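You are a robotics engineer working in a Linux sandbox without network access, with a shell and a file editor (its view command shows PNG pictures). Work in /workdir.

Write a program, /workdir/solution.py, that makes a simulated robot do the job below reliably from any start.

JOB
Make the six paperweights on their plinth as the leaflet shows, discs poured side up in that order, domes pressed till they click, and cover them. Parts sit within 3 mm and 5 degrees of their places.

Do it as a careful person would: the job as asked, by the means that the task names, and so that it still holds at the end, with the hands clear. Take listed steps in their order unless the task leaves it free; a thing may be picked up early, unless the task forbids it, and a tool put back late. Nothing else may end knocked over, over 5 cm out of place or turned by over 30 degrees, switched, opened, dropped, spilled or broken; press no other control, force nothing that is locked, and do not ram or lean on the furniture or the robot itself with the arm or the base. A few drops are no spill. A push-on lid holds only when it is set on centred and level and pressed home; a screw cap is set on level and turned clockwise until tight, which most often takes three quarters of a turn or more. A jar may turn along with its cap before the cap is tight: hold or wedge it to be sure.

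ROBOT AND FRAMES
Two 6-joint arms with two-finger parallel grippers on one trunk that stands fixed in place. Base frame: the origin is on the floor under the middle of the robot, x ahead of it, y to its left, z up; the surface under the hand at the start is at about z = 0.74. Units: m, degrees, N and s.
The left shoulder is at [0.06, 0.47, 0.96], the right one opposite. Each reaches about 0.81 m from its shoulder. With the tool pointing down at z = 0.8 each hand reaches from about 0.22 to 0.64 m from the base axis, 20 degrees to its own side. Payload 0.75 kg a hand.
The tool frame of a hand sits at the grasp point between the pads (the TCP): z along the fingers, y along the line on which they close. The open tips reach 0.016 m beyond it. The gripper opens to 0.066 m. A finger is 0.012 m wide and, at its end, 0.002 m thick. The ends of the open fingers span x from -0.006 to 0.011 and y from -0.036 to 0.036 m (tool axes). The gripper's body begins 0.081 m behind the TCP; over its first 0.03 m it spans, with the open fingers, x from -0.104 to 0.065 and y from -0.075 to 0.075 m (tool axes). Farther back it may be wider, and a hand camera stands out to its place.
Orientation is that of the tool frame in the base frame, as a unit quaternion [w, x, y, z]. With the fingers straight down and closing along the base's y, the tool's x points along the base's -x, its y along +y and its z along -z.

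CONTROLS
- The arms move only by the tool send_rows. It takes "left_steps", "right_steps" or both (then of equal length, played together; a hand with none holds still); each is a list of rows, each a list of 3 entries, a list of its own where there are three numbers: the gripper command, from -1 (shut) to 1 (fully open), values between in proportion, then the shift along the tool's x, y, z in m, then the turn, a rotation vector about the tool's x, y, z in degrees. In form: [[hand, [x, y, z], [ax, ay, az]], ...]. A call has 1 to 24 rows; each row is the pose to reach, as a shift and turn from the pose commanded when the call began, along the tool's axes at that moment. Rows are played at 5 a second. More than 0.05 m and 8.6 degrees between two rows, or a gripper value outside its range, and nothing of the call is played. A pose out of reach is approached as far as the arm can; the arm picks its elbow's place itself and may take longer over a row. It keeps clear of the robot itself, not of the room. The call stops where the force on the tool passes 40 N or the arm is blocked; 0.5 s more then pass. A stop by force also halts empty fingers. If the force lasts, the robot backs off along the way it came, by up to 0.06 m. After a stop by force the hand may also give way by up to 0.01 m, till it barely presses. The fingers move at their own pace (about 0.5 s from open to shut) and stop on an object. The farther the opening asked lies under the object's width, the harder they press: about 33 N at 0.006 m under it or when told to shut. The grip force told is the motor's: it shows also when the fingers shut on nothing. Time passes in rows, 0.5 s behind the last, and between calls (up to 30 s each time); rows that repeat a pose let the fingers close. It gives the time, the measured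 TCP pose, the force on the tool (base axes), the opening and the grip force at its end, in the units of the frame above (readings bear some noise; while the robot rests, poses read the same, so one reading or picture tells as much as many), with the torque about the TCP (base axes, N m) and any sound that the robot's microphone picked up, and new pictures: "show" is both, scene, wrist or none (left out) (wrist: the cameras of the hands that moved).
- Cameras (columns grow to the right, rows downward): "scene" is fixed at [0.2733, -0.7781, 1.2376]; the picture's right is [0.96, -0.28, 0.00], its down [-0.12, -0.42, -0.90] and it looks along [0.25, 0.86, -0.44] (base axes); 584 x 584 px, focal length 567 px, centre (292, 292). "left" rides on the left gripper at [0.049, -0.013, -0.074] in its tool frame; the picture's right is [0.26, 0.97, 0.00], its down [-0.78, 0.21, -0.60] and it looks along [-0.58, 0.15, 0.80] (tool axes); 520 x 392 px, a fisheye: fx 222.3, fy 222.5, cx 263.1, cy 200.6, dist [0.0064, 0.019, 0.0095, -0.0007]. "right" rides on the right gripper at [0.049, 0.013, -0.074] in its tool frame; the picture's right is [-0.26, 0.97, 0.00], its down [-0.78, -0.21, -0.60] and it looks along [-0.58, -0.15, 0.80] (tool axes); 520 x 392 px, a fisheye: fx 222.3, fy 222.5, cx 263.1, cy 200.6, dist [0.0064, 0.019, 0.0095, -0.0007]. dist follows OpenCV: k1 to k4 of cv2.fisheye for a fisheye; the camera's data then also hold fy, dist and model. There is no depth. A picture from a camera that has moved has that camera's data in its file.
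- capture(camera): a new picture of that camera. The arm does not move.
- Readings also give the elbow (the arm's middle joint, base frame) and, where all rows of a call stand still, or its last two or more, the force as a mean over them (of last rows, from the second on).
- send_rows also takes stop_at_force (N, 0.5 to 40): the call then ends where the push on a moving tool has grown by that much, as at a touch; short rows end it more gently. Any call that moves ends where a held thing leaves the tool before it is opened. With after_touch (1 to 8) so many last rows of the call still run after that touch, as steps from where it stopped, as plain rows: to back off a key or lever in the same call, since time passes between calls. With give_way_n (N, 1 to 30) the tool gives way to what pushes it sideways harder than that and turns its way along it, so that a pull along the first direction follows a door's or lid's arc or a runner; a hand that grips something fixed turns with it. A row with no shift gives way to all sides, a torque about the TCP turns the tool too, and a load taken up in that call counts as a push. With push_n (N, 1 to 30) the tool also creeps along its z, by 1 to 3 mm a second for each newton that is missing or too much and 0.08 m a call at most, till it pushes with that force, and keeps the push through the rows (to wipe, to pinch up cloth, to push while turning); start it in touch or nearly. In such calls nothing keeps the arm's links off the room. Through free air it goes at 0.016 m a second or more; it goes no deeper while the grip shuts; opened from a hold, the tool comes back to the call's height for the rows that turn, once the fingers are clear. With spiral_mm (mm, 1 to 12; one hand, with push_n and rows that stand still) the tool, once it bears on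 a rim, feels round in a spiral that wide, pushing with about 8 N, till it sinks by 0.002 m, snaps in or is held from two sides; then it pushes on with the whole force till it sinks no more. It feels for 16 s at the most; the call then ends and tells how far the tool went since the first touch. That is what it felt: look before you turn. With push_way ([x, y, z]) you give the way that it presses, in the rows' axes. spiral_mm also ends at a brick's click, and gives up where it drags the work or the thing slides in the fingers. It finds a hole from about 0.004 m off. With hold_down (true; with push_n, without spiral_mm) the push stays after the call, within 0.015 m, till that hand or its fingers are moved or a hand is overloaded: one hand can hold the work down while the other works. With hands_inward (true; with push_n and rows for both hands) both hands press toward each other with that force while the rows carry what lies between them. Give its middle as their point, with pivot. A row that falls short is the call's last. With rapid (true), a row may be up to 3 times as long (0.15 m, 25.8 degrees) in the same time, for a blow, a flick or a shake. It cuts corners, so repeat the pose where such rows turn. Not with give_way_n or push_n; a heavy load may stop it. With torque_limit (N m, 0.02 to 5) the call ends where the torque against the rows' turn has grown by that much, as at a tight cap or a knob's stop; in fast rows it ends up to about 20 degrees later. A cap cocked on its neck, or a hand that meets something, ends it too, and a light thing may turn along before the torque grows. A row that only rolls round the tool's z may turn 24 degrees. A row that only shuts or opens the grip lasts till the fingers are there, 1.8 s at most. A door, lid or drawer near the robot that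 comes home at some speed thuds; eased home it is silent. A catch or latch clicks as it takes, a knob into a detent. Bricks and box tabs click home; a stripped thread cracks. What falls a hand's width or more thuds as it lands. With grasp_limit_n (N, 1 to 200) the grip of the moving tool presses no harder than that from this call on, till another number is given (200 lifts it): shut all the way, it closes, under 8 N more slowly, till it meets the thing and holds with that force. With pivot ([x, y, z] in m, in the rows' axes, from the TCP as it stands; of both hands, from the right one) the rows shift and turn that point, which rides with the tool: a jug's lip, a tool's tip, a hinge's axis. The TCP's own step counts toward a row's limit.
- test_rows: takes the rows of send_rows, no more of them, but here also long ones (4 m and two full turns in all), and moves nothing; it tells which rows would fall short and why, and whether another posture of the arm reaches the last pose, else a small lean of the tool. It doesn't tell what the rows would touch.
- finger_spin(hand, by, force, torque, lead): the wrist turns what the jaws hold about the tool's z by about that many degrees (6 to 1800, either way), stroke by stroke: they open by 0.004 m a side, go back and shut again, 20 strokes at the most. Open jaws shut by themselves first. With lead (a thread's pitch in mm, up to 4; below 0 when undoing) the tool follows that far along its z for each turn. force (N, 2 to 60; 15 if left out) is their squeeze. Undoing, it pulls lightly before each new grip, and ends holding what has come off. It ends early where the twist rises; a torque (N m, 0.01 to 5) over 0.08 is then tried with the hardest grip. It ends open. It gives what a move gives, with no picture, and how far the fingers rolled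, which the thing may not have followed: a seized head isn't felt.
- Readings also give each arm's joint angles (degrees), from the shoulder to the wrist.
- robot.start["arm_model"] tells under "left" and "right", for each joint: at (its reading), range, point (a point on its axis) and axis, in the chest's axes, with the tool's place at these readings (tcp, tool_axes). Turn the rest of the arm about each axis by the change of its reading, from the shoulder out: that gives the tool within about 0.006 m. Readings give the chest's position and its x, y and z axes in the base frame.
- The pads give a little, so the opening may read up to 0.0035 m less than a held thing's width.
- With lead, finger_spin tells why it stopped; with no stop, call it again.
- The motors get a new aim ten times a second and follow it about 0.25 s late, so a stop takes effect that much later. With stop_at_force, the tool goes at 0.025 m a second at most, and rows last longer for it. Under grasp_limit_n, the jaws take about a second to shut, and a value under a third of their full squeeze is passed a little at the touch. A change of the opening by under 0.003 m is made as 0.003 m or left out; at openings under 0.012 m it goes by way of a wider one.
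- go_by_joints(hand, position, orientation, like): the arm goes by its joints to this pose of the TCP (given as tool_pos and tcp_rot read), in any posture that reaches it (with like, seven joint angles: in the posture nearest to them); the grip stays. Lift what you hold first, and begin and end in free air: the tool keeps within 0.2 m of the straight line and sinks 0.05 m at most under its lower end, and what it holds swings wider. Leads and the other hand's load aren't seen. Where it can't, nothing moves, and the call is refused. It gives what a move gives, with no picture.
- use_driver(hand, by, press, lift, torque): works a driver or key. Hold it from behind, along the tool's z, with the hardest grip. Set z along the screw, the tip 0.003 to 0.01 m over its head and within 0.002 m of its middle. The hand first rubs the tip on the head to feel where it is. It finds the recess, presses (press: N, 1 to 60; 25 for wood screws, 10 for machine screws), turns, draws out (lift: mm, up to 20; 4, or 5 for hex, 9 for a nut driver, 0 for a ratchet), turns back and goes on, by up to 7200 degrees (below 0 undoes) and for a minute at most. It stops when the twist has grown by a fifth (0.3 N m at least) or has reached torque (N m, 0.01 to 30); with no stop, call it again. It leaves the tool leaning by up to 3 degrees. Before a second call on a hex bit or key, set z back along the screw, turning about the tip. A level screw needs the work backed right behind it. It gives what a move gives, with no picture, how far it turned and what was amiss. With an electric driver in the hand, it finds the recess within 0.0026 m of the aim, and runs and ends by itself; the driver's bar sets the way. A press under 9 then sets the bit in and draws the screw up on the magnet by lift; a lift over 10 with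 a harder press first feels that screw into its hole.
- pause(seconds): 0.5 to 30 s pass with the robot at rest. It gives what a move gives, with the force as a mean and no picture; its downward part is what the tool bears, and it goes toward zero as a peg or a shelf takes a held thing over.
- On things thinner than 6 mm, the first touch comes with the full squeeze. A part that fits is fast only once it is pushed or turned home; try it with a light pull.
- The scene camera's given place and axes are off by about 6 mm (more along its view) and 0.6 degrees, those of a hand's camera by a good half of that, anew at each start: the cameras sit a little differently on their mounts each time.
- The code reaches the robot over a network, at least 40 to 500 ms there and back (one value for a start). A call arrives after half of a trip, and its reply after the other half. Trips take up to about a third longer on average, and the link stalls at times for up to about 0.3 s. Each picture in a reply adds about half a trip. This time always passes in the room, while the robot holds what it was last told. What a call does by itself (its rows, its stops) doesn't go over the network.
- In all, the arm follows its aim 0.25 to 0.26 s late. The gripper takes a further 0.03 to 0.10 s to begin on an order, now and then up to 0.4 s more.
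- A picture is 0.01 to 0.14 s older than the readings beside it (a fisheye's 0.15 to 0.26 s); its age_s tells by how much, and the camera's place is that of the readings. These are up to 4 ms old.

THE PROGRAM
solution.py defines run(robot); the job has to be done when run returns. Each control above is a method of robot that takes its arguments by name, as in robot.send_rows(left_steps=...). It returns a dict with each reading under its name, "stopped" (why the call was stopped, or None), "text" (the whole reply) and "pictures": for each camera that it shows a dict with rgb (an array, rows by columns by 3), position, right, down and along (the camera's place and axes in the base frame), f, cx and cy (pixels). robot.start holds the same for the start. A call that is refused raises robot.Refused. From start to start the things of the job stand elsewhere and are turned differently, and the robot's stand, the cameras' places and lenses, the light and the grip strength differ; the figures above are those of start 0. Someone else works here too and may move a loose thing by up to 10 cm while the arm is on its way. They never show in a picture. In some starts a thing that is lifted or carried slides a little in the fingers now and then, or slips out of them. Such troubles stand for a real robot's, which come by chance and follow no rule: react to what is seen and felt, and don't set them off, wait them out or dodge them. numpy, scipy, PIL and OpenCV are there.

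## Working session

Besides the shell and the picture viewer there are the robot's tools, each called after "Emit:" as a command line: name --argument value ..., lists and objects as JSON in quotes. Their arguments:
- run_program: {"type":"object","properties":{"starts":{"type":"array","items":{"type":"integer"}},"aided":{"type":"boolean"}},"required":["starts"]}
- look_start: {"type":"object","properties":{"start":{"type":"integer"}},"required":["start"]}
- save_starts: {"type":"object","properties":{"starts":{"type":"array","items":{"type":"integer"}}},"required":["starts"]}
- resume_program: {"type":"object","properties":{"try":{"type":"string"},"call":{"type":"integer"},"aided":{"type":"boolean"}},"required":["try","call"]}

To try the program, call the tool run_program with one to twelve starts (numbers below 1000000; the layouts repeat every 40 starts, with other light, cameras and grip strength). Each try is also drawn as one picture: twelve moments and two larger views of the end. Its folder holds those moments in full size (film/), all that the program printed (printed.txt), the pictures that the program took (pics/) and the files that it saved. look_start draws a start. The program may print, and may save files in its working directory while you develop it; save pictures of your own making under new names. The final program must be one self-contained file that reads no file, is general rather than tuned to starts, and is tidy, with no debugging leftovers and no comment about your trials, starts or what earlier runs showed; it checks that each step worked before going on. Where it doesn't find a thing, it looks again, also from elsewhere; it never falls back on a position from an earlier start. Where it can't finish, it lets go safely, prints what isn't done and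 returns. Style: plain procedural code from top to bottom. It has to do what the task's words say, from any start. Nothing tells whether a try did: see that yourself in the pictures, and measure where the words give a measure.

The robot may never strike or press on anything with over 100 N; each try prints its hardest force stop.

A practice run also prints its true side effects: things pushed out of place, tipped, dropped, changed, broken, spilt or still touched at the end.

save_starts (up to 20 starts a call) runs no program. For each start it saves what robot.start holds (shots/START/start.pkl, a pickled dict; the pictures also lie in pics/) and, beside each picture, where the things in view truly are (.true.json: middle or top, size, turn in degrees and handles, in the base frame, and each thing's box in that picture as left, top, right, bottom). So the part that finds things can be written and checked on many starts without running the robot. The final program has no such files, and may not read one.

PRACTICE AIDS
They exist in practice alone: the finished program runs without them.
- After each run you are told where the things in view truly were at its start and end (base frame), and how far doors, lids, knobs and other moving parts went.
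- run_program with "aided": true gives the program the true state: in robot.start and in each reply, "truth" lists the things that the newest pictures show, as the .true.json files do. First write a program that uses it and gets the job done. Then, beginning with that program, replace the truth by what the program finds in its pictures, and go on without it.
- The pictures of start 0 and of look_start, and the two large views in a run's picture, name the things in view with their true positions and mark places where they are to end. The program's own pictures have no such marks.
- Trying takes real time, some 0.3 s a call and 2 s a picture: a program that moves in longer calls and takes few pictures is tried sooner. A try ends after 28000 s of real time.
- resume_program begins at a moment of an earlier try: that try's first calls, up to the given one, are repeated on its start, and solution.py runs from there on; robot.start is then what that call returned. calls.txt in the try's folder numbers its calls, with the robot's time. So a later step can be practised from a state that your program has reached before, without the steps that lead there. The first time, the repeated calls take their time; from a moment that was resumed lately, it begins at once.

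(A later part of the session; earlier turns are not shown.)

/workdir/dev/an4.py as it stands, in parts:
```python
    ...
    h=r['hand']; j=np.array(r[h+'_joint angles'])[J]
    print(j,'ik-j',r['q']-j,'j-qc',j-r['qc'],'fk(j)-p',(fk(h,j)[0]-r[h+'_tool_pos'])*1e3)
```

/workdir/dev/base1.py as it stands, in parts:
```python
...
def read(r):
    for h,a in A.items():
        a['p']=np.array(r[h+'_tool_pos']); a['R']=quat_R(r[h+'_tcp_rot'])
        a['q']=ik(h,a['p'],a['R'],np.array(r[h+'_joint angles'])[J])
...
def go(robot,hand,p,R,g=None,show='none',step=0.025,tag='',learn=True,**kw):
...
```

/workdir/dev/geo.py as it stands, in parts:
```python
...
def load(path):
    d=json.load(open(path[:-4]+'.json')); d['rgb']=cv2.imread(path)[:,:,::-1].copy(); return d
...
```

```bash
cd /workdir
mkdir -p src; rm -f dev/plfits.pkl
cat > src/a_head.py <<'E'
"""Make six paperweights on their plinth, as the leaflet shows, and cover them.

The plinth is drawn to where both hands reach it upright, and serves as the gauge on which each arm
finds the errors of its joints. Every part is measured in the hand's camera before it is taken, again
in the hand over its place, and once more after it is let go. Lengths are in m, angles in degrees.
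"""
import cv2
import numpy as np
from scipy import ndimage
from scipy.optimize import least_squares
from scipy.spatial.transform import Rotation

MM = 0.001
UP = np.array([0.0, 0.0, 1.0])
TABLE_Z, BOARD_Z, PLATE_Z = 0.740, 0.749, 0.765
TIP = 16 * MM                                    # how far the fingertips reach beyond the TCP
FULL_OPENING = 66 * MM

PLATE_HALF = np.array([98.0, 65.0]) * MM         # the cream plate that holds the recesses
PLINTH_HALF = np.array([108.0, 75.0]) * MM
RECESS_RADIUS, RECESS_DEPTH = 22.1 * MM, 3.5 * MM
# The leaflet's view from above, in the plinth's axes (x to the right, y to the back), in working order.
PLACES = {'pink': (66, -33), 'blue': (0, -33), 'yellow': (-66, -33),
          'purple': (66, 33), 'orange': (0, 33), 'teal': (-66, 33)}

JOINTS = [0, 1, 3, 4, 5, 6]                      # waist, shoulder, elbow, forearm roll, wrist pitch, wrist roll
SAG = np.array([0.0, 0.62, -0.25, 0.1, 0.33, 0.0])          # where a joint rests, from its aim
FRICTION = np.array([0.19, 0.85, 0.36, 0.3, 0.22, 0.27])    # how far a moving joint trails that
STIFFNESS = np.array([43.0, 265.0, 227.0, 10.0, 37.0, 10.0])  # N m per radian


# ---------------------------------------------------------------- geometry

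def turn(vector):
    """The rotation matrix of a rotation vector in radians."""
    return cv2.Rodrigues(np.asarray(vector, float))[0]


def turn_of(matrix):
    return Rotation.from_matrix(matrix).as_rotvec()


def yawed(angle):
    return turn(UP * np.radians(angle))


def yaw_of(matrix):
    return np.degrees(np.arctan2(matrix[1, 0], matrix[0, 0]))


def wrapped(angle, period=360.0):
    return (angle + period / 2) % period - period / 2


def unit(vectors):
    return vectors / (np.linalg.norm(vectors, axis=-1, keepdims=True) + 1e-12)


def squared_up(columns):
    """The rotation matrix nearest to three roughly orthogonal axes."""
    u, _, vt = np.linalg.svd(np.array(columns, float).T)
    return u @ vt


def flat_distance(a, b):
    return float(np.hypot(a[0] - b[0], a[1] - b[1]))


def at_height(point, z):
    return np.array([point[0], point[1], z])

E
cat > src/c_vision.py <<'E'

# ---------------------------------------------------------------- pictures

def make_view(arm, picture):
    """A picture with the best known place of its camera."""
    pos, rot = tool_pose(arm)
    view = dict(image=cv2.GaussianBlur(picture['rgb'].astype(np.float32), (0, 0), 0.6),
                focal=np.array([picture['f'], picture['fy']]), centre=np.array([picture['cx'], picture['cy']]),
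                lens=np.r_[picture['dist'][::-1], 1.0], joints=arm['joints'].copy(), opening=arm['opening'],
                tool_pos=pos, tool_rot=rot, pos=pos + rot @ arm['eye'], rot=rot @ arm['eye_axes'])
    view['free'] = free_pixels(view)
    return view


def project(view, points):
    local = (points - view['pos']) @ view['rot']
    off_axis = np.hypot(local[..., 0], local[..., 1]) + 1e-9
    angle = np.minimum(np.arctan2(off_axis, local[..., 2]), 1.5)
    scale = angle * np.polyval(view['lens'], angle ** 2) / off_axis
    return local[..., :2] * scale[..., None] * view['focal'] + view['centre']


def sample(image, pixels, mode=cv2.INTER_LINEAR):
    grid = pixels.astype(np.float32)
    return cv2.remap(image, grid if grid.ndim == 3 else grid[None], None, mode)


def is_free(view, points):
    return sample(view['free'], project(view, points), cv2.INTER_NEAREST).reshape(points.shape[:-1]) > 0


def free_pixels(view):
    """The mask of the pixels that show the room: within the lens's circle and past the fingers."""
    free = np.zeros(view['image'].shape[:2], np.uint8)
    cv2.circle(free, tuple(int(c) for c in view['centre']), 240, 1, -1)
    free[:4] = free[-4:] = 0
    for side in (-1, 1):
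        corners = (FINGER_OUTLINE * MM + [0, view['opening'] / 2, 0]) * [1, side, 1]
        outline = np.concatenate([np.linspace(a, b, 8) for a, b in zip(corners, np.roll(corners, -1, 0))])
        pixels = project(view, outline @ view['tool_rot'].T + view['tool_pos']).round().astype(np.int32)
        cv2.fillPoly(free, [pixels], 0)
        cv2.polylines(free, [pixels], True, 0, 7)
    return free


def top_view(view, centre, half, z, step=MM):
    """The picture laid onto the level z: colours, what is seen of it, and each cell's place."""
    x, y = np.meshgrid(*[c + np.arange(-h, h, step) for c, h in zip(centre, half)], indexing='ij')
    cells = np.stack([x, y, np.full_like(x, z)], -1)
    return sample(view['image'], project(view, cells)), is_free(view, cells), cells


# An edge model has a row for each point: its place, the edge's direction, and 1 if the picture is
# brighter to the left of that direction as seen from above, -1 if darker, 0 if it may be either.

def line_edges(a, b, count, sign=0):
    a, b = np.asarray(a, float), np.asarray(b, float)
    points = a + (np.arange(count)[:, None] + 0.5) / count * (b - a)
    return np.c_[points, np.tile(unit(b - a), (count, 1)), np.full(count, sign)]


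def circle_edges(radius, z, count, sign=0, centre=(0.0, 0.0)):
    angle = (np.arange(count) + 0.5) * 2 * np.pi / count
    c, s, none = np.cos(angle), np.sin(angle), np.zeros(count)
    return np.stack([centre[0] + radius * c, centre[1] + radius * s, none + z, -s, c, none, none + sign], 1)


def box_edges(half, z, counts, sign=0):
    corners = [np.r_[half * way, z] for way in ((-1, -1), (1, -1), (1, 1), (-1, 1))]
    return np.vstack([line_edges(corners[i], corners[(i + 1) % 4], counts[i % 2], sign) for i in range(4)])


def edge_evidence(view, image, points, tangents, signs, reach, faint):
    """For each point, how much the picture looks like its edge at each quarter pixel across it."""
    pixels = project(view, points)
    along = unit(project(view, points + tangents * 0.1 * MM) - pixels)
    across = np.stack([along[:, 1], -along[:, 0]], 1)
    steps = np.arange(-4 * reach - 3, 4 * reach + 4) / 4
    grid = pixels[:, None] + steps[:, None] * across[:, None]
    strip = sum(sample(image, grid + k * along[:, None], cv2.INTER_CUBIC) for k in (-1, 0, 1)) / 3
    slope = (strip[:, 6:] - strip[:, :-6]).reshape(len(points), len(steps) - 6, -1) / 1.5
    slope = np.where(signs[:, None] == 0, np.sqrt((slope ** 2).mean(2)), np.maximum(0, slope.mean(2) * signs[:, None]))
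    crest = ndimage.maximum_filter1d(slope, 13, axis=1) + 1e-6
    evidence = slope / (slope + faint) * (slope / crest) ** 3
    evidence[:, [0, -1]] = 0
    return pixels, across, evidence


def best_shift(evidence, gain, start, tries):
    """The change of the parameters, in standard deviations, that lays the most points on edges."""
    random = np.random.default_rng(0)
    weights, axes = np.linalg.eigh(gain.T @ gain / len(gain))
    rows = np.arange(len(gain)) * evidence.shape[1]
    middle, last = evidence.shape[1] // 2, evidence.shape[1] - 1
    best = np.zeros((1, gain.shape[1]))
    for stride, blur in ((middle / 10, 1.0), (1.5, 0.7), (0.8, 0.4), (0.4, 0.25), (0.2, 0.25), (0.07, 0.25)):
        table = ndimage.gaussian_filter1d(evidence, 4 * blur, axis=1).ravel()
        width = 1 / np.sqrt(np.maximum(weights, 0) / stride ** 2 + 1 / min(1.2, stride) ** 2)
        count = tries if len(best) == 1 else tries // 4
        trial = best[np.arange(count) % len(best)] + random.standard_normal((count, len(width))) * width @ axes.T
        trial = np.vstack([best, trial])
        index = np.clip(trial @ (4 * gain.T) + (middle + 0.5), 0, last).astype(np.int32)
        score = 0.5 * table[index + rows].sum(1) - 0.5 * ((trial + start) ** 2).sum(1)
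        best = trial[np.argsort(-score)[:30]]
    return best[0]


def fit_edges(view, model, pos, rot, spread, image=None, faint=4.0, tries=4000, masked=True):
    """Move an edge model till it lies on the picture's edges.

    model(pos, rot) gives the edges that can be seen at that pose. The rows of spread are the ways in
    which the pose may be off (turn and shift, base axes), each by one standard deviation.
    Gives the pose, how well its edges show (0 to 1), and how many of its points were in view.
    """
    image = view['image'] if image is None else image
    state = np.zeros(len(spread))
    found = dict(pos=pos, rot=rot, quality=0.0, count=0)
    for most in (40, 6, 3):
        edges = model(found['pos'], found['rot'])
        arms, tangents = edges[:, :3] @ found['rot'].T, edges[:, 3:6] @ found['rot'].T
        keep = is_free(view, arms + found['pos']) if masked and len(edges) else np.ones(len(edges), bool)
        if keep.sum() < 12:
            return dict(found, quality=0.0, count=0)
        points, arms = arms[keep] + found['pos'], arms[keep]
        moves = np.cross(spread[:, None, :3], arms) + spread[:, None, 3:]
        slides = (project(view, points + 0.01 * moves) - project(view, points)) * 100
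        reach = int(np.clip(2.5 * np.sqrt((slides ** 2).sum((0, 2)).mean()) + 2, 3, most))
        _, across, evidence = edge_evidence(view, image, points, tangents[keep], edges[keep, 6], reach, faint)
        gain = (slides * across).sum(2).T
        shift = best_shift(evidence, gain, state, tries if most > 6 else min(tries, 2400))
        state = state + shift
        index = np.clip(4 * (gain @ shift + reach) + 0.5, 0, 8 * reach).astype(int)
        change = state @ spread
        found = dict(pos=pos + change[3:], rot=turn(change[:3]) @ rot, count=len(points),
                     quality=float(evidence[np.arange(len(points)), index].mean()))
    found['edges'] = edges[keep]  #DBG
    return found


def spread_of(turns, shifts, axes=np.eye(3)):
    """The spread of a pose from its errors about (degrees) and along (mm) the given axes."""
    rows = [np.r_[np.radians(t) * axis, 0, 0, 0] for t, axis in zip(turns, axes.T) if t]
    return np.array(rows + [np.r_[0, 0, 0, s * MM * axis] for s, axis in zip(shifts, axes.T) if s])

E
cat > src/b_kin.py <<'E'

# ---------------------------------------------------------------- the arms' geometry

def make_arm(start, name):
    model = start['arm_model'][name]
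    arm = dict(name=name, axis=unit(np.array(model['axis'], float))[JOINTS], point=np.array(model['point'])[JOINTS],
               zero=np.array(model['at'], float)[JOINTS], tcp=np.array(model['tcp']),
               tcp_axes=squared_up(model['tool_axes']), chest=np.array(start['chest position']),
               errors=np.zeros(6), sag=SAG.copy(), grip=1.0, sightings=[])
    arm['base'] = arm['chest'] + arm['point'][0]
    read_arm(arm, start)
    arm['aim'] = arm['joints'].copy()
    picture = start['pictures'][name]
    pos, rot = tool_pose(arm)
    arm['eye'] = rot.T @ (picture['position'] - pos)
    arm['eye_axes'] = rot.T @ squared_up([picture['right'], picture['down'], picture['along']])
    return arm


def chain(arm, joints):
    """The tool's position and rotation at these joint angles, and its motion per degree of each."""
    rot, pos, axes, points = np.eye(3), arm['chest'], [], []
    for axis, point, angle in zip(arm['axis'], arm['point'], joints - arm['zero']):
        axes.append(rot @ axis)
        points.append(rot @ point + pos)
        step = turn(axis * np.radians(angle))
        pos = pos + rot @ (point - step @ point)
        rot = rot @ step
    pos = pos + rot @ arm['tcp']
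    return pos, rot @ arm['tcp_axes'], np.radians(np.hstack([np.cross(axes, pos - np.array(points)), axes]).T)


def solve_joints(arm, pos, rot, joints):
    """The joint angles near the given ones that put the tool at this pose."""
    for _ in range(40):
        now, axes, jacobian = chain(arm, joints)
        miss = np.r_[pos - now, turn_of(rot @ axes.T)]
        if np.abs(miss).max() < 2e-6:
            break
        step = np.linalg.lstsq(jacobian, miss, rcond=None)[0]
        joints = joints + step / max(1.0, np.abs(step).max() / 15)
    return joints


def read_arm(arm, reply):
    name = arm['name']
    rot = Rotation.from_quat(np.roll(reply[name + '_tcp_rot'], -1)).as_matrix()
    arm['joints'] = solve_joints(arm, np.array(reply[name + '_tool_pos']), rot,
                                 np.array(reply[name + '_joint angles'])[JOINTS])
    arm['opening'] = reply[name + '_opening']


def tool_pose(arm):
    """Where the tool truly is, as far as the errors of the joints are known."""
    return chain(arm, arm['joints'] + arm['errors'])[:2]


def bearing(arm, point):
    return np.degrees(np.arctan2(point[1] - arm['base'][1], point[0] - arm['base'][0]))


def pointing_down(arm, point, roll=0.0, lean=0.0):
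    """The tool's rotation over a point: the camera toward the shoulder, then rolled, then leaning outward."""
    return yawed(bearing(arm, point)) @ turn([0, -np.radians(lean), 0]) @ yawed(roll) @ np.diag([-1.0, 1.0, -1.0])

E
cat > dev/lib.py <<'E'
# offline loader: the program's sources as one namespace, and helpers to look at fits
import glob,pickle,json,sys,os,time
for _f in sorted(glob.glob('/workdir/src/*.py')): exec(compile(open(_f).read(),_f,'exec'))
np.set_printoptions(precision=2,suppress=True,linewidth=200)
def old_run(name):
    return pickle.load(open(f'/workdir/runs/{name}/log.pkl','rb'))
def overlay(view,fits,S=3,box=None,text='',size=None):
    im=np.clip(view['image'],0,255).astype(np.uint8)
    px=[project(view,f['edges'][:,:3]@f['rot'].T+f['pos']) for f in fits if f and 'edges' in f]
    if box is None: box=(0,0,520,392)
    elif np.isscalar(box):
        c=((px[0].max(0)+px[0].min(0))/2).astype(int) if px else (260,196)
        x0=int(np.clip(c[0]-box,0,520-2*box)); y0=int(np.clip(c[1]-box,0,392-2*box)); box=(x0,y0,x0+2*box,y0+2*box)
    x0,y0,x1,y1=box
    im=cv2.resize(im[y0:y1,x0:x1],None,fx=S,fy=S,interpolation=cv2.INTER_CUBIC)
    for p,col in zip(px,[(255,0,0),(0,200,0),(0,80,255),(255,0,255),(0,255,255),(255,255,0)]*5):
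        for u in (p-[x0,y0]+0.5)*S: cv2.circle(im,(int(u[0]),int(u[1])),1,col,-1)
    im=im[::-1,::-1].copy(); cv2.putText(im,str(text),(3,14),0,0.5,(0,255,255),1); return im
def sheet(ims,nc,out='/workdir/v/a.png'):
    h=max(i.shape[0] for i in ims); w=max(i.shape[1] for i in ims)
    ims=[np.pad(i,((0,h-i.shape[0]),(0,w-i.shape[1]),(0,0))) for i in ims]
    while len(ims)%nc: ims.append(ims[0]*0)
    cv2.imwrite(out,np.vstack([np.hstack(ims[i:i+nc]) for i in range(0,len(ims),nc)])[:,:,::-1])
E
cat > dev/fing.py <<'E'
exec(open('/workdir/dev/lib.py').read())
FINGER_OUTLINE=np.array([[0,0,0.],[1,0,0],[0,1,0]])
st,log=old_run('007_start6')
V=[]
for r in log:
    for h in ('left','right'):
        if h in r['pictures'] and r['hand']==h:
            a=make_arm(st,h); read_arm(a,r); v=make_view(a,r['pictures'][h]); v['h']=h; V.append(v); print(len(V)-1,h,a['opening'],a['eye']*1e3)
def fm(p,h):
    E=[]
    for s in (-1,1):
        f=lambda x,y,z: np.array([x*MM,s*(h/2+y*MM),z*MM])
        E+=[line_edges(f(p[0],p[1],-14),f(6,p[2],16),14,-s),line_edges(f(6,p[4],16),f(-6,p[4],16),6,-s),line_edges(f(-6,p[5],16),f(p[3],p[5],-14),14,-s)]
    return np.vstack(E)
p=np.array([14,20,2,-12,0,0.])
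use=[V[i] for i in (0,2,3,5,11,12,13,14,15)]
best={}
def tot(p,ret=False):
    F=[fit_edges(v,lambda a,b:fm(p,v['opening']),v['tool_pos'],v['tool_rot'],spread_of([0,0,0],[2.5,2.5,2.5],v['tool_rot']),masked=False,tries=1500,faint=10) for v in use]
    return F if ret else sum(f['quality'] for f in F)
F=tot(p,True)
sheet([overlay(v,[f],2.2,(110,90,400,300)) for v,f in list(zip(use,F))[3:9]][::2]+[overlay(use[0],[F[0]],2.2,(110,90,400,300))],2)
for v,f in zip(use,F): print(v['h'],f['quality'],v['tool_rot'].T@(f['pos']-v['tool_pos'])*1e3)
E
python3 dev/fing.py
```

```text
0 right 0.066 [ 48.59  12.4  -73.73]
1 right 0.066 [ 48.59  12.4  -73.73]
2 right 0.066 [ 48.59  12.4  -73.73]
3 right 0.0658 [ 48.59  12.4  -73.73]
4 right 0.066 [ 48.59  12.4  -73.73]
5 right 0.066 [ 48.59  12.4  -73.73]
6 right 0.066 [ 48.59  12.4  -73.73]
7 right 0.066 [ 48.59  12.4  -73.73]
8 right 0.066 [ 48.59  12.4  -73.73]
9 right 0.066 [ 48.59  12.4  -73.73]
10 right 0.066 [ 48.59  12.4  -73.73]
11 left 0.0409 [ 48.54 -12.86 -73.7 ]
12 left 0.0415 [ 48.54 -12.86 -73.7 ]
13 left 0.0221 [ 48.54 -12.86 -73.7 ]
14 left 0.0221 [ 48.54 -12.86 -73.7 ]
15 left 0.0221 [ 48.54 -12.86 -73.7 ]
16 left 0.0304 [ 48.54 -12.86 -73.7 ]
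17 left 0.0413 [ 48.54 -12.86 -73.7 ]
right 0.3552229422461584 [-0.02 -2.12  2.38]
right 0.3161838333552656 [ 0.23 -1.64  0.81]
right 0.3522115917303596 [-0.16 -2.23  2.86]
right 0.3444445011818096 [-0.2  -2.1   2.23]
left 0.22171276482525754 [ 1.46 -0.69  0.38]
left 0.18182027882767687 [ 0.46 -0.64  0.56]
left 0.17234567778055962 [1.71 0.42 0.03]
left 0.17084245067170792 [ 0.1  -0.68 -2.15]
left 0.20418952506127847 [1.68 0.52 0.1 ]
```

View /workdir/v/a.png

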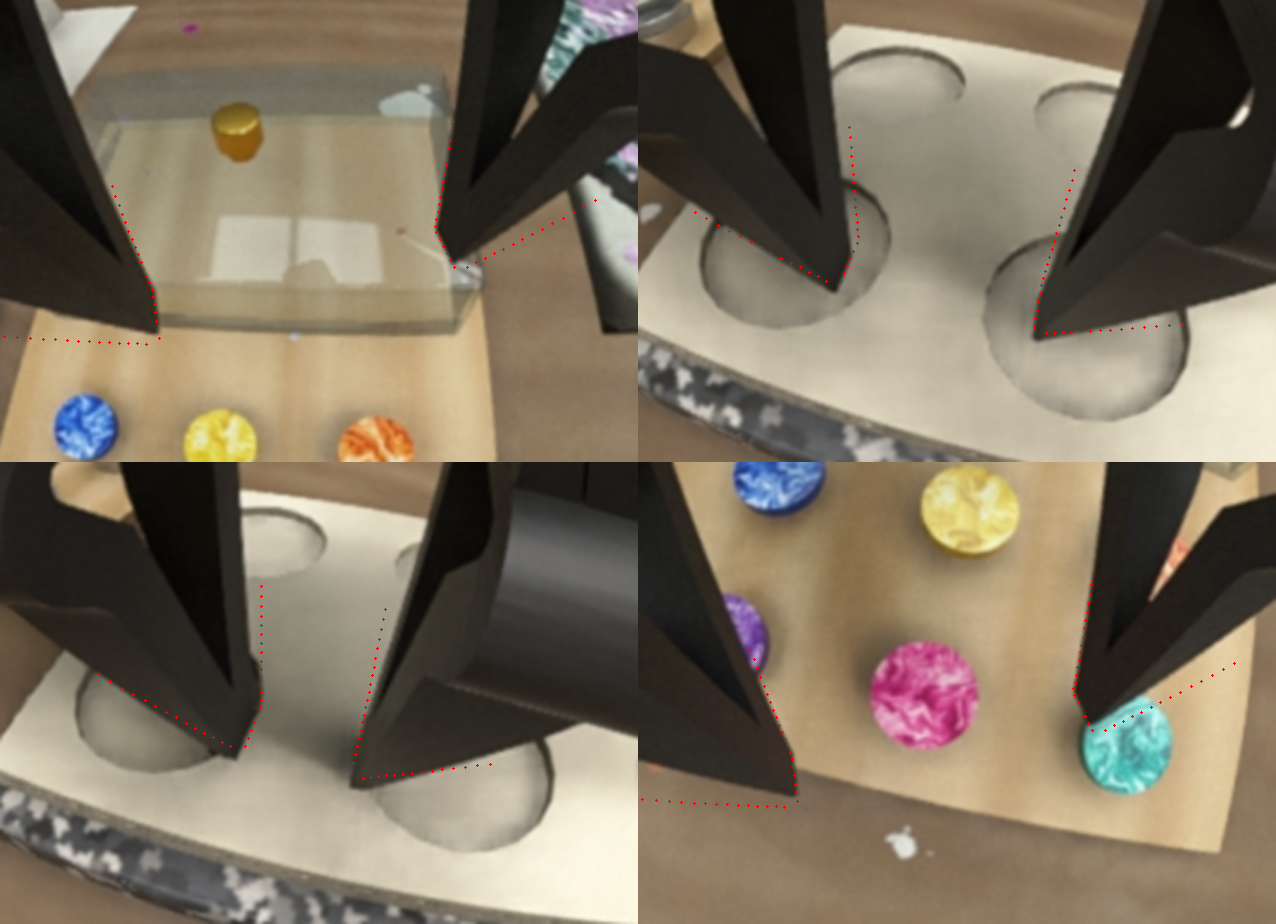

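```bash
cd /workdir; cat > dev/fing.py <<'E'
exec(open('/workdir/dev/lib.py').read())
FINGER_OUTLINE=np.array([[0,0,0.],[1,0,0],[0,1,0]])
V=[]
st,log=old_run('007_start6')
for r in log:
    h=r['hand']
    if h in r['pictures']:
        a=make_arm(st,h); read_arm(a,r); v=make_view(a,r['pictures'][h]); v['k']=(6,h); V.append(v)
V=[V[i] for i in (2,5,11,12,13,17)]
for s in range(20):
    st=pickle.load(open(f'/workdir/shots/{s}/start.pkl','rb'))
    for h in ('left','right'):
        v=make_view(make_arm(st,h),st['pictures'][h]); v['k']=(s,h); V.append(v)
K=sorted(set(v['k'] for v in V))
def fm(p,h):
    E=[]; h=h+p[6]*MM*(h<0.06)
    for s in (-1,1):
        f=lambda x,y,z: np.array([x*MM,s*(h/2+y*MM),z*MM])
        E+=[line_edges(f(p[0],p[1],-14),f(6,p[2],16),14,-s),line_edges(f(6,p[4],16),f(-6,p[4],16),6,-s),line_edges(f(-6,0,16),f(p[3],p[5],-14),14,-s)]
    return np.vstack(E)
p=np.array([11,20,2,-12,0,0.,0]); T=np.zeros((len(K),6))
def pose(v,t): return v['tool_pos']+v['tool_rot']@t[:3]*MM, v['tool_rot']@turn(np.radians(t[3:]))
for reach in (14,10,6,4,3,2):
    M=[]
    for v in V:
        pos,rot=pose(v,T[K.index(v['k'])]); E=fm(p,v['opening'])
        px,ac,ev=edge_evidence(v,v['image'],E[:,:3]@rot.T+pos,E[:,3:6]@rot.T,E[:,6],reach,30)
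        k=ev.argmax(1); M.append((px+ac*(k/4-reach)[:,None],ac,ev.max(1)>0.2))
    def res(x):
        TT=x[7:].reshape(-1,6); R=[]; 
        for v,(e,ac,ok) in zip(V,M):
            pos,rot=pose(v,TT[K.index(v['k'])]); E=fm(x[:7],v['opening'])
            R.append(((project(v,E[:,:3]@rot.T+pos)-e)*ac).sum(1)*ok)
        return np.r_[np.concatenate(R),(TT/[2.5,2.5,2.5,.25,.25,.25]).ravel()*0.5,(x[:7]-[11,20,2,-12,0,0,0])*0.1]
    from scipy.sparse import lil_matrix
    S=lil_matrix((68*len(V)+6*len(K)+7,7+6*len(K)))
    for i,v in enumerate(V): S[68*i:68*i+68,:7]=1; k=K.index(v['k']); S[68*i:68*i+68,7+6*k:13+6*k]=1
    for i in range(6*len(K)): S[68*len(V)+i,7+i]=1
    for i in range(7): S[68*len(V)+6*len(K)+i,i]=1
    x=least_squares(res,np.r_[p,T.ravel()],loss='soft_l1',f_scale=reach/6,jac_sparsity=S,max_nfev=12).x; p=x[:7]; T=x[7:].reshape(-1,6)
    r=res(x)[:68*len(V)]; print(p,'med',np.median(abs(r[r!=0])),'mean',T.mean(0),'sd',T.std(0))
print(np.round(r.reshape(len(V),68).mean(0),1))
ims=[]
for v in V[1:5]+V[8:10]:
    pos,rot=pose(v,T[K.index(v['k'])]); ims.append(overlay(v,[dict(pos=pos,rot=rot,edges=fm(p,v['opening']))],1.7,(110,110,400,280)))
sheet(ims,3)
E
time python3 dev/fing.py
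```

```text
[ 11.46  13.85  -0.33 -14.68  -0.5    1.8    0.76] med 0.28241178144325485 mean [ 3.63 -0.61 -1.43  0.07 -0.07 -0.2 ] sd [2.95 1.97 5.71 0.59 0.26 1.77]
[ 11.06  13.69  -2.   -14.38  -0.37   1.96   0.55] med 0.21096127531753406 mean [ 3.79 -0.71 -0.22 -0.02 -0.   -0.22] sd [2.99 2.18 6.52 0.58 0.35 2.06]
[ 10.91  14.06  -2.28 -14.41  -0.42   1.93   0.55] med 0.19869660645805315 mean [ 3.89 -0.7  -0.14 -0.06 -0.   -0.22] sd [3.02 2.17 6.27 0.48 0.33 2.05]
[ 10.8   14.23  -2.45 -14.58  -0.41   1.99   0.52] med 0.21162252298781026 mean [ 3.98 -0.68  0.   -0.05  0.03 -0.16] sd [3.04 2.17 6.15 0.43 0.48 2.03]
[ 10.73  14.31  -2.58 -14.69  -0.4    2.04   0.48] med 0.22421215053864402 mean [ 4.   -0.69  0.17 -0.05  0.02 -0.17] sd [3.06 2.19 6.1  0.42 0.42 1.87]
[ 10.73  14.29  -2.6  -14.75  -0.41   2.06   0.45] med 0.22241824737247717 mean [ 4.   -0.7   0.26 -0.05 -0.   -0.17] sd [3.08 2.17 6.06 0.42 0.34 1.73]
[ 0.   0.1  0.1 -0.  -0.  -0.  -0.1 -0.  -0.  -0.  -0.   0.   0.3  0.1  0.  -0.  -0.  -0.1 -0.1  0.2  0.1  0.1  0.1  0.   0.  -0.   0.   0.   0.  -0.  -0.1  0.  -0.1  0.   0.   0.  -0.  -0.   0.1
  0.1  0.1  0.  -0.  -0.   0.  -0.  -0.2 -0.  -0.2 -0.   0.   0.   0.  -0.2 -0.1  0.  -0.   0.  -0.   0.  -0.  -0.   0.   0.   0.   0.  -0.   0. ]
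real	0m13.069s
user	0m11.458s
sys	0m0.307s
```

View /workdir/v/a.png

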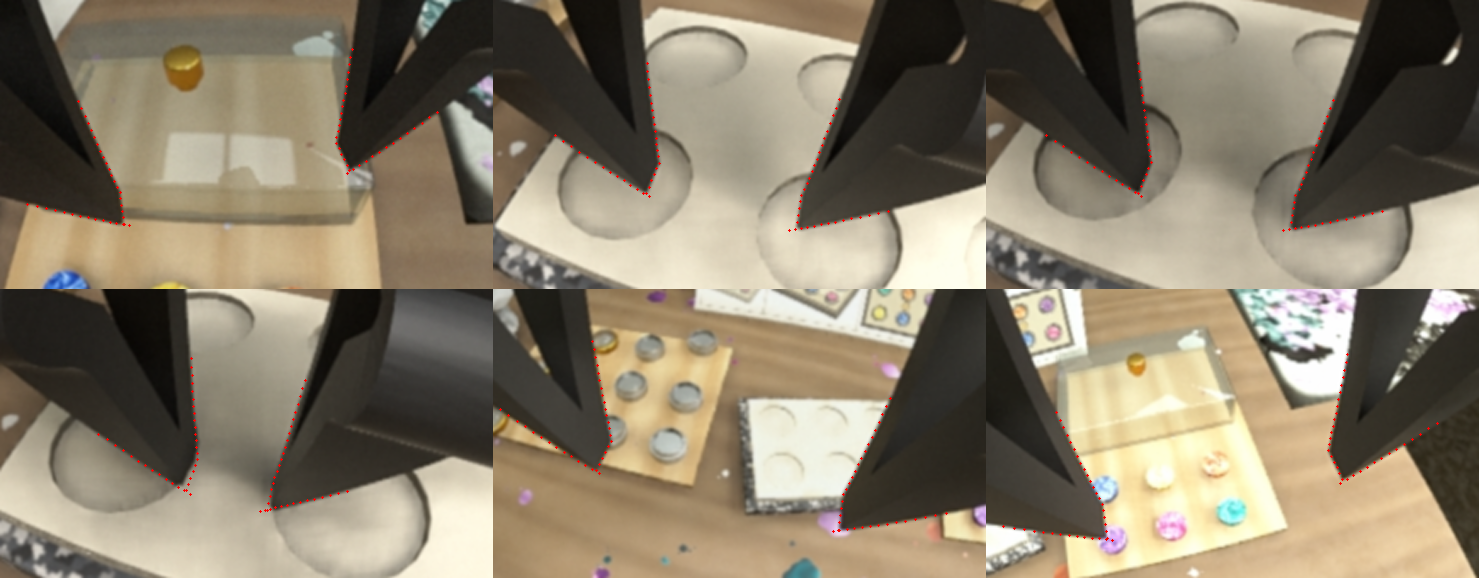

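```bash
cd /workdir; python3 - <<'E'
s=open('dev/fing.py').read()
s=s.replace("p=np.array([11,20,2,-12,0,0.,0]); T=np.zeros((len(K),6))","""p=np.array([12,16,0.5,-13,0,1.,0]); T=np.zeros((len(K),6))
def reinit():
    for v in V:
        if v['opening']<0.06: continue
        f=fit_edges(v,lambda a,b:fm(p,v['opening']),v['tool_pos'],v['tool_rot'],spread_of([.3,.3,.3],[3,3,4],v['tool_rot']),masked=False,faint=10,tries=8000)
        T[K.index(v['k'])]=np.r_[v['tool_rot'].T@(f['pos']-v['tool_pos'])*1e3,np.degrees(turn_of(v['tool_rot'].T@f['rot']))]; v['Q']=f['quality']
""")
s=s.replace("for reach in (14,10,6,4,3,2):\n","for reach in (8,5,3,6,3,3,2,2):\n    if reach in (8,6): reinit()\n")
s=s.replace("f(6,p[2],16),14,-s)","f(6,1,16),14,-s)").replace("(TT/[2.5,2.5,2.5,.25,.25,.25]).ravel()*0.5","(TT/[2.5,2.5,2.5,.25,.25,.25]).ravel()*0.4").replace("loss='soft_l1',f_scale=reach/6","loss=lambda z:rho(z,reach)")
s=s.replace("def pose(v,t)","""def rho(z,reach):
    c=(reach/5)**2; n=68*len(V); o=np.array([z,np.ones_like(z),np.zeros_like(z)]); t=1+z[:n]/c
    o[:,:n]=[c*np.log(t),1/t,-1/(c*t*t)]; return o
def pose(v,t)""")
s+="\nprint(np.c_[T[:,:3],[max(v.get('Q',0) for v in V if v['k']==k) for k in K]].round(1).tolist())\n"
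open('dev/fing.py','w').write(s)
E
time python3 dev/fing.py
```

```text
[ 11.77  15.85   0.5  -13.65  -1.43   1.33   0.65] med 0.25331985577473837 mean [ 3.65 -0.58 -2.66 -0.    0.17  0.01] sd [2.76 2.2  3.08 0.12 0.1  0.16]
[ 11.65  15.82   0.5  -13.72  -1.45   1.37   0.86] med 0.21382980446682173 mean [ 3.72 -0.57 -2.6  -0.    0.18  0.02] sd [2.77 2.21 3.07 0.13 0.11 0.19]
[ 11.61  15.78   0.5  -13.9   -1.44   1.41   0.84] med 0.22369750873197666 mean [ 3.74 -0.56 -2.58  0.    0.17  0.03] sd [2.77 2.21 3.07 0.14 0.11 0.19]
[ 11.56  15.73   0.5  -13.87  -1.36   1.46   0.91] med 0.21109525960784065 mean [ 3.57 -0.73 -2.54  0.    0.02  0.02] sd [2.7  2.11 2.71 0.11 0.1  0.17]
[ 11.55  15.67   0.5  -14.01  -1.39   1.52   0.9 ] med 0.21977807411606726 mean [ 3.58 -0.73 -2.52  0.    0.02  0.02] sd [2.7  2.11 2.71 0.11 0.1  0.17]
[ 11.54  15.63   0.5  -14.15  -1.37   1.57   0.9 ] med 0.2314105642246012 mean [ 3.59 -0.72 -2.49  0.    0.02  0.03] sd [2.7  2.1  2.71 0.12 0.11 0.18]
[ 11.52  15.62   0.5  -14.19  -1.38   1.6    0.89] med 0.22825311387366506 mean [ 3.6  -0.73 -2.48  0.    0.02  0.03] sd [2.7  2.11 2.72 0.12 0.11 0.17]
[ 11.51  15.61   0.5  -14.21  -1.36   1.61   0.88] med 0.23708976761659806 mean [ 3.6  -0.73 -2.47  0.01  0.02  0.03] sd [2.7  2.11 2.72 0.12 0.11 0.17]
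[ 0.  -0.  -0.   0.  -0.  -0.  -0.  -0.  -0.  -0.   0.  -0.  -0.  -0.  -0.  -0.  -0.1 -0.2  0.   1.3 -0.2 -0.2 -0.2 -0.2 -0.2 -0.1 -0.1 -0.1 -0.1 -0.  -0.   0.   0.1  0.1 -0.  -0.   0.   0.1  0.
  0.1  0.1  0.1  0.1 -0.   0.   0.  -0.  -0.1  0.   0.1  0.1  0.1 -0.1 -1.3  0.2  0.2  0.2  0.2  0.2  0.1  0.1  0.1  0.   0.  -0.1 -0.1 -0.1 -0.1]
[[3.4, 0.3, -2.3, 0.7], [4.8, -1.7, 1.7, 0.4], [5.6, 0.9, -5.6, 0.7], [6.6, -0.7, -1.8, 0.7], [6.1, 1.2, -2.0, 0.8], [6.6, 2.9, -2.5, 0.8], [1.4, -0.8, -2.5, 0.7], [4.3, -1.0, -5.7, 0.7], [3.5, 1.1, -1.2, 0.7], [3.4, 0.2, -6.7, 0.7], [2.7, -3.3, 1.5, 0.8], [3.6, -0.9, -0.8, 0.6], [3.7, -0.9, -3.3, 0.7], [-1.0, -1.9, -1.2, 0.7], [3.3, -5.9, -0.9, 0.8], [4.3, 1.1, -1.7, 0.7], [7.9, -1.3, -3.2, 0.7], [0.9, 0.9, 2.2, 0.7], [2.1, 0.9, -1.8, 0.3], [1.7, 1.9, -6.3, 0.7], [-1.3, -0.6, -0.3, 0.8], [4.6, -0.1, -0.3, 0.7], [0.4, 0.6, -4.9, 0.7], [1.8, 2.4, -8.1, 0.6], [-0.2, -3.0, -0.5, 0.2], [5.3, 1.0, -3.5, 0.7], [1.5, -3.3, -6.3, 0.7], [7.3, -3.9, -5.2, 0.7], [3.2, -1.0, 3.3, 0.7], [7.9, -3.0, -0.3, 0.4], [-3.6, 0.2, 0.6, 0.7], [3.0, 1.6, -3.7, 0.7], [6.4, -1.7, -5.2, 0.7], [2.4, -4.3, -5.1, 0.6], [1.5, -5.7, -3.6, 0.2], [4.2, -2.2, 2.5, 0.3], [2.8, -2.1, -3.2, 0.7], [8.8, 0.6, -5.8, 0.6], [6.3, 2.0, -1.2, 0.7], [6.2, 0.2, -3.7, 0.4]]
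real	0m20.345s
user	0m19.615s
sys	0m0.654s
```

View /workdir/v/a.png

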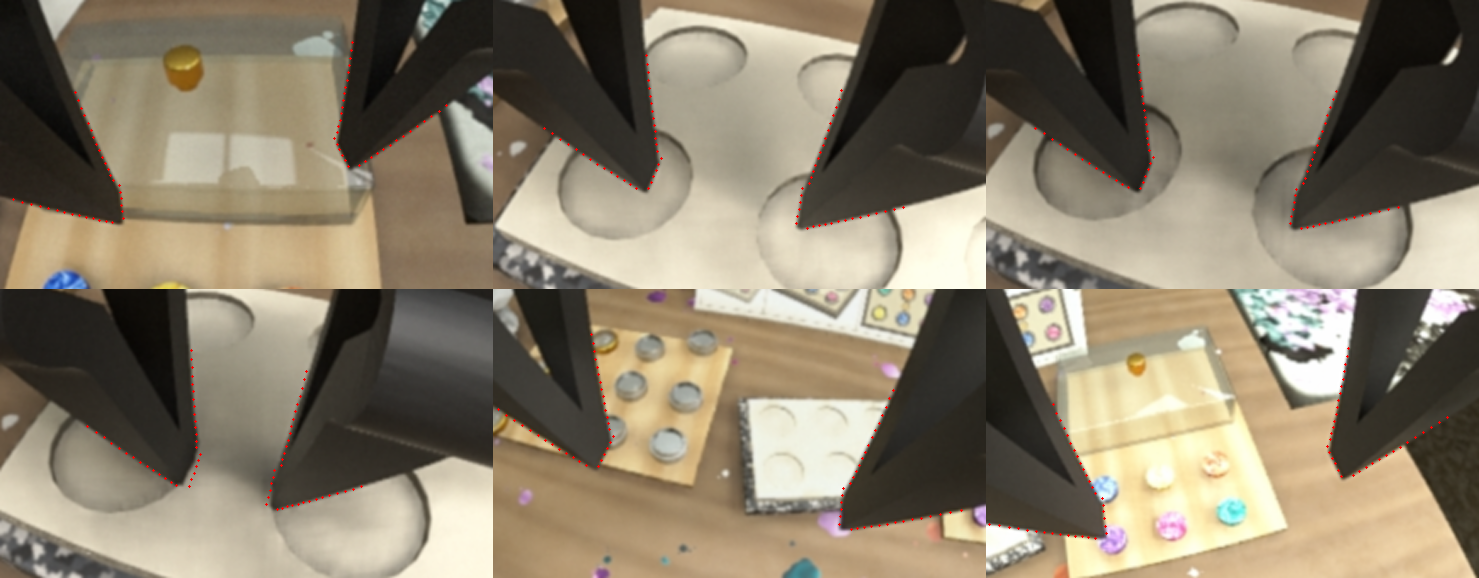

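```bash
cd /workdir; python3 - <<'E'
s=open('dev/fing.py').read()
a=s.index("        E+=[line_edges"); b=s.index("\n",a)
s=s[:a]+"        E+=[line_edges(f(p[0],p[1],-14),f(p[7],p[2],16),14,-s),line_edges(f(p[7],p[2]-0.7,16),f(p[8],p[4],16),6,-s),line_edges(f(p[8],p[4],16),f(p[3],p[5],-14),14,-s)]"+s[b:]
s=s.replace("p=np.array([12,16,0.5,-13,0,1.,0])","p=np.array([13.5,16,1.5,-12,0,2.,0,8,-4])")
s=s.replace("x[7:]","x[9:]").replace("x[:7]-[11,20,2,-12,0,0,0])*0.1]","x[:9]-[13,16,2,-12,0,0,0,6,-6])*0.1,TT.mean(0)*20]").replace("x[:7]","x[:9]")
s=s.replace("6*len(K)+7,7+6*len(K)","6*len(K)+15,9+6*len(K)").replace(":7]=1",":9]=1").replace("7+6*k:13+6*k","9+6*k:15+6*k").replace("i,7+i]=1","i,9+i]=1").replace("for i in range(7): S[68*len(V)+6*len(K)+i,i]=1","for i in range(9): S[68*len(V)+6*len(K)+i,i]=1\n    for i in range(6): S[68*len(V)+6*len(K)+9+i,9+i::6]=1")
s=s[:s.index("\nprint(np.c_[T")]
s=s.replace("K=sorted(set(v['k'] for v in V))","V=[v for i,v in enumerate(V) if i<6 or i-6 not in (1,18,24,29,34,35,39)]\nK=sorted(set(v['k'] for v in V))")
open('dev/fing.py','w').write(s)
E
time python3 dev/fing.py
```

```text
[ 13.48  16.12  -0.22 -12.3   -0.35   2.23   0.5    8.6   -2.75] med 0.19668456724933905 mean [ 0.95 -0.4  -1.44  0.02  0.07  0.01] sd [2.7  1.99 2.73 0.09 0.11 0.15]
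[ 13.48  16.16  -0.38 -12.42  -0.51   2.26   0.56   8.58  -2.32] med 0.16515145047140023 mean [ 0.86 -0.39 -1.25  0.03  0.06  0.02] sd [2.71 2.   2.73 0.09 0.11 0.15]
[ 13.51  16.35  -0.2  -12.19  -0.62   2.21   0.59   8.55  -1.92] med 0.19048912370951543 mean [ 0.74 -0.39 -1.07  0.03  0.05  0.03] sd [2.71 2.   2.74 0.09 0.11 0.16]
[ 13.56  16.34  -0.13 -12.16  -0.67   2.16   0.62   8.67  -1.56] med 0.16652577152044656 mean [ 0.63 -0.4  -0.82  0.02  0.03  0.01] sd [2.73 2.01 2.72 0.11 0.09 0.14]
[ 13.66  16.19   0.   -12.23  -0.64   2.35   0.54   8.72  -1.47] med 0.1567113330978424 mean [ 0.47 -0.39 -0.65  0.03  0.02  0.03] sd [2.73 2.01 2.73 0.12 0.1  0.14]
[ 13.69  16.15   0.09 -12.11  -0.59   2.35   0.5    8.68  -1.41] med 0.15617841883396125 mean [ 0.38 -0.38 -0.51  0.04  0.01  0.03] sd [2.73 2.01 2.73 0.12 0.1  0.14]
[ 13.75  16.23   0.14 -12.08  -0.58   2.4    0.52   8.7   -1.33] med 0.14966195544039812 mean [ 0.33 -0.37 -0.42  0.05  0.01  0.04] sd [2.74 2.01 2.74 0.12 0.1  0.14]
[ 13.79  16.15   0.16 -12.09  -0.56   2.42   0.49   8.75  -1.31] med 0.18063683207824766 mean [ 0.26 -0.37 -0.33  0.05  0.01  0.04] sd [2.74 2.01 2.74 0.12 0.11 0.14]
[ 0.   0.   0.   0.  -0.  -0.  -0.  -0.  -0.  -0.  -0.1 -0.1  0.   0.1  0.1  0.1  0.1  0.1  0.1  0.1  0.2  0.1  0.1  0.1  0.1  0.   0.1  0.1  0.1  0.1  0.1  0.1 -0.   0.1  0.   0.  -0.   0.  -0.
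  0.1  0.1  0.1  0.   0.   0.  -0.  -0.  -0.1 -0.   0.1  0.1  0.1  0.   0.1  0.   0.1  0.1  0.1  0.1  0.1  0.1  0.   0.1  0.   0.1  0.1 -0.   0.1]
real	0m43.394s
user	0m41.571s
sys	0m0.480s
```

```bash
cd /workdir
cat > dev/lay.py <<'E'
exec(open('/workdir/dev/lib.py').read())
ims=[]
for s in range(20):
    T={}
    for c in ('scene','left','right'):
        for t in json.load(open(f'/workdir/shots/{s}/pics/000_{c}.true.json'))['things']: T[(t['name'],tuple(t['centre']))]=t
    g=lambda n:np.array([t['centre'][:2]+[t['yaw']] for t in T.values() if n in t['name']])
    p=g('plinth')[0]; se=g('setting'); d=g('disc'); cv=g('cover')
    print(s,'pl',(p*[1000,1000,1]).round(),'set x',se[:,0].min(),se[:,0].max(),'ymin',se[:,1].min(),'disc x',d[:,0].min(),'ymax',d[:,1].max(),'yaw',d[0,2],'cover',cv[0] if len(cv) else '')
    st=pickle.load(open(f'/workdir/shots/{s}/start.pkl','rb')); c=st['pictures']['scene']
    x,y=np.meshgrid(np.arange(0.9,0.05,-0.003),np.arange(0.55,-0.45,-0.0033),indexing='ij'); P=np.stack([x,y,x*0+0.745],-1)
    L=(P-c['position'])@np.array([c['right'],c['down'],c['along']]).T; uv=L[...,:2]/L[...,2:]*c['f']+[c['cx'],c['cy']]
    im=sample(c['rgb'],uv).copy()
    for xx in (0.2,0.4,0.7): im[int((0.9-xx)/0.003),::4]=(255,0,0)
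    im[::4,int(0.55/0.0033)]=(255,0,0); cv2.putText(im,str(s),(3,14),0,0.5,(0,255,255),1); ims.append(im)
sheet(ims,5)
print(st['arm_model']['left']['range'],st['arm_model']['left']['point'],st['chest position'])
E
python3 dev/lay.py
```

```text
0 pl [523.  32.   6.] set x 0.418 0.597 ymin 0.2 disc x 0.439 ymax -0.169 yaw -88.0 cover [  0.62  -0.23 -88.  ]
1 pl [546. -33. -76.] set x 0.503 0.676 ymin 0.152 disc x 0.49 ymax -0.233 yaw -90.0 cover [  0.67  -0.29 -90.  ]
2 pl [ 533.   18. -162.] set x 0.553 0.725 ymin 0.192 disc x 0.54 ymax -0.183 yaw -90.0 cover [  0.72  -0.24 -90.  ]
3 pl [592. -38. -76.] set x 0.517 0.697 ymin 0.152 disc x 0.54 ymax -0.233 yaw -90.0 cover [  0.72  -0.29 -90.  ]
4 pl [488. -52.  -2.] set x 0.483 0.652 ymin 0.142 disc x 0.483 ymax -0.218 yaw -96.0 cover [  0.67  -0.3  -96.  ]
5 pl [450. -15.   7.] set x 0.407 0.622 ymin 0.174 disc x 0.44 ymax -0.183 yaw -90.0 cover [  0.62  -0.24 -90.  ]
6 pl [477.   3. -85.] set x 0.413 0.607 ymin 0.194 disc x 0.438 ymax -0.186 yaw -89.0 cover [  0.62  -0.24 -89.  ]
7 pl [526.   5.  10.] set x 0.429 0.642 ymin 0.192 disc x 0.434 ymax -0.194 yaw -93.0 cover [  0.62  -0.26 -93.  ]
8 pl [520. -47. -87.] set x 0.503 0.697 ymin 0.133 disc x 0.49 ymax -0.233 yaw -90.0 cover [  0.67  -0.29 -90.  ]
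9 pl [526.  84. 153.] set x 0.419 0.618 ymin 0.244 disc x 0.439 ymax -0.145 yaw -92.0 cover [  0.62  -0.21 -92.  ]
10 pl [491.   1. -19.] set x 0.421 0.605 ymin 0.173 disc x 0.438 ymax -0.205 yaw -92.0 cover [  0.62  -0.27 -92.  ]
11 pl [468. -35. -63.] set x 0.455 0.635 ymin 0.127 disc x 0.435 ymax -0.237 yaw -93.0 cover [  0.62  -0.31 -93.  ]
12 pl [485.  99. 177.] set x 0.472 0.671 ymin 0.209 disc x 0.494 ymax -0.15 yaw -85.0 cover [ 0.67 -0.27 90.  ]
13 pl [569.   7. -79.] set x 0.553 0.697 ymin 0.188 disc x 0.54 ymax -0.183 yaw -90.0 cover [  0.72  -0.24 -90.  ]
14 pl [452.  66. -34.] set x 0.453 0.6 ymin 0.229 disc x 0.434 ymax -0.127 yaw -90.0 cover [  0.62  -0.19 -90.  ]
15 pl [576.  20.  58.] set x 0.503 0.647 ymin 0.202 disc x 0.49 ymax -0.183 yaw -90.0 cover [  0.67  -0.24 -90.  ]
16 pl [ 557.   21. -122.] set x 0.492 0.647 ymin 0.202 disc x 0.49 ymax -0.183 yaw -90.0 cover [  0.67  -0.24 -90.  ]
17 pl [528.  17. -50.] set x 0.453 0.597 ymin 0.202 disc x 0.44 ymax -0.183 yaw -90.0 cover [  0.62  -0.24 -90.  ]
18 pl [553. -35. -80.] set x 0.477 0.661 ymin 0.152 disc x 0.492 ymax -0.228 yaw -90.0 cover [  0.68  -0.29 -90.  ]
19 pl [ 566.   71. -101.] set x 0.458 0.647 ymin 0.245 disc x 0.487 ymax -0.137 yaw -94.0 cover [  0.67  -0.21 -94.  ]
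[[-175.0, 175.0], [-104.0, 70.0], [0.0, 0.0], [2.0, 178.0], [-175.0, 175.0], [-105.0, 126.0], [-175.0, 175.0]] [[0.06, 0.47, -0.048], [0.06, 0.47, 0.0], [0.06, 0.47, 0.0], [0.154, 0.3851, 0.2784], [0.3012, 0.2522, 0.2533], [0.3749, 0.1857, 0.2408], [0.3735, 0.1867, 0.1361]] [-0.0, -0.0001, 0.9599]
```

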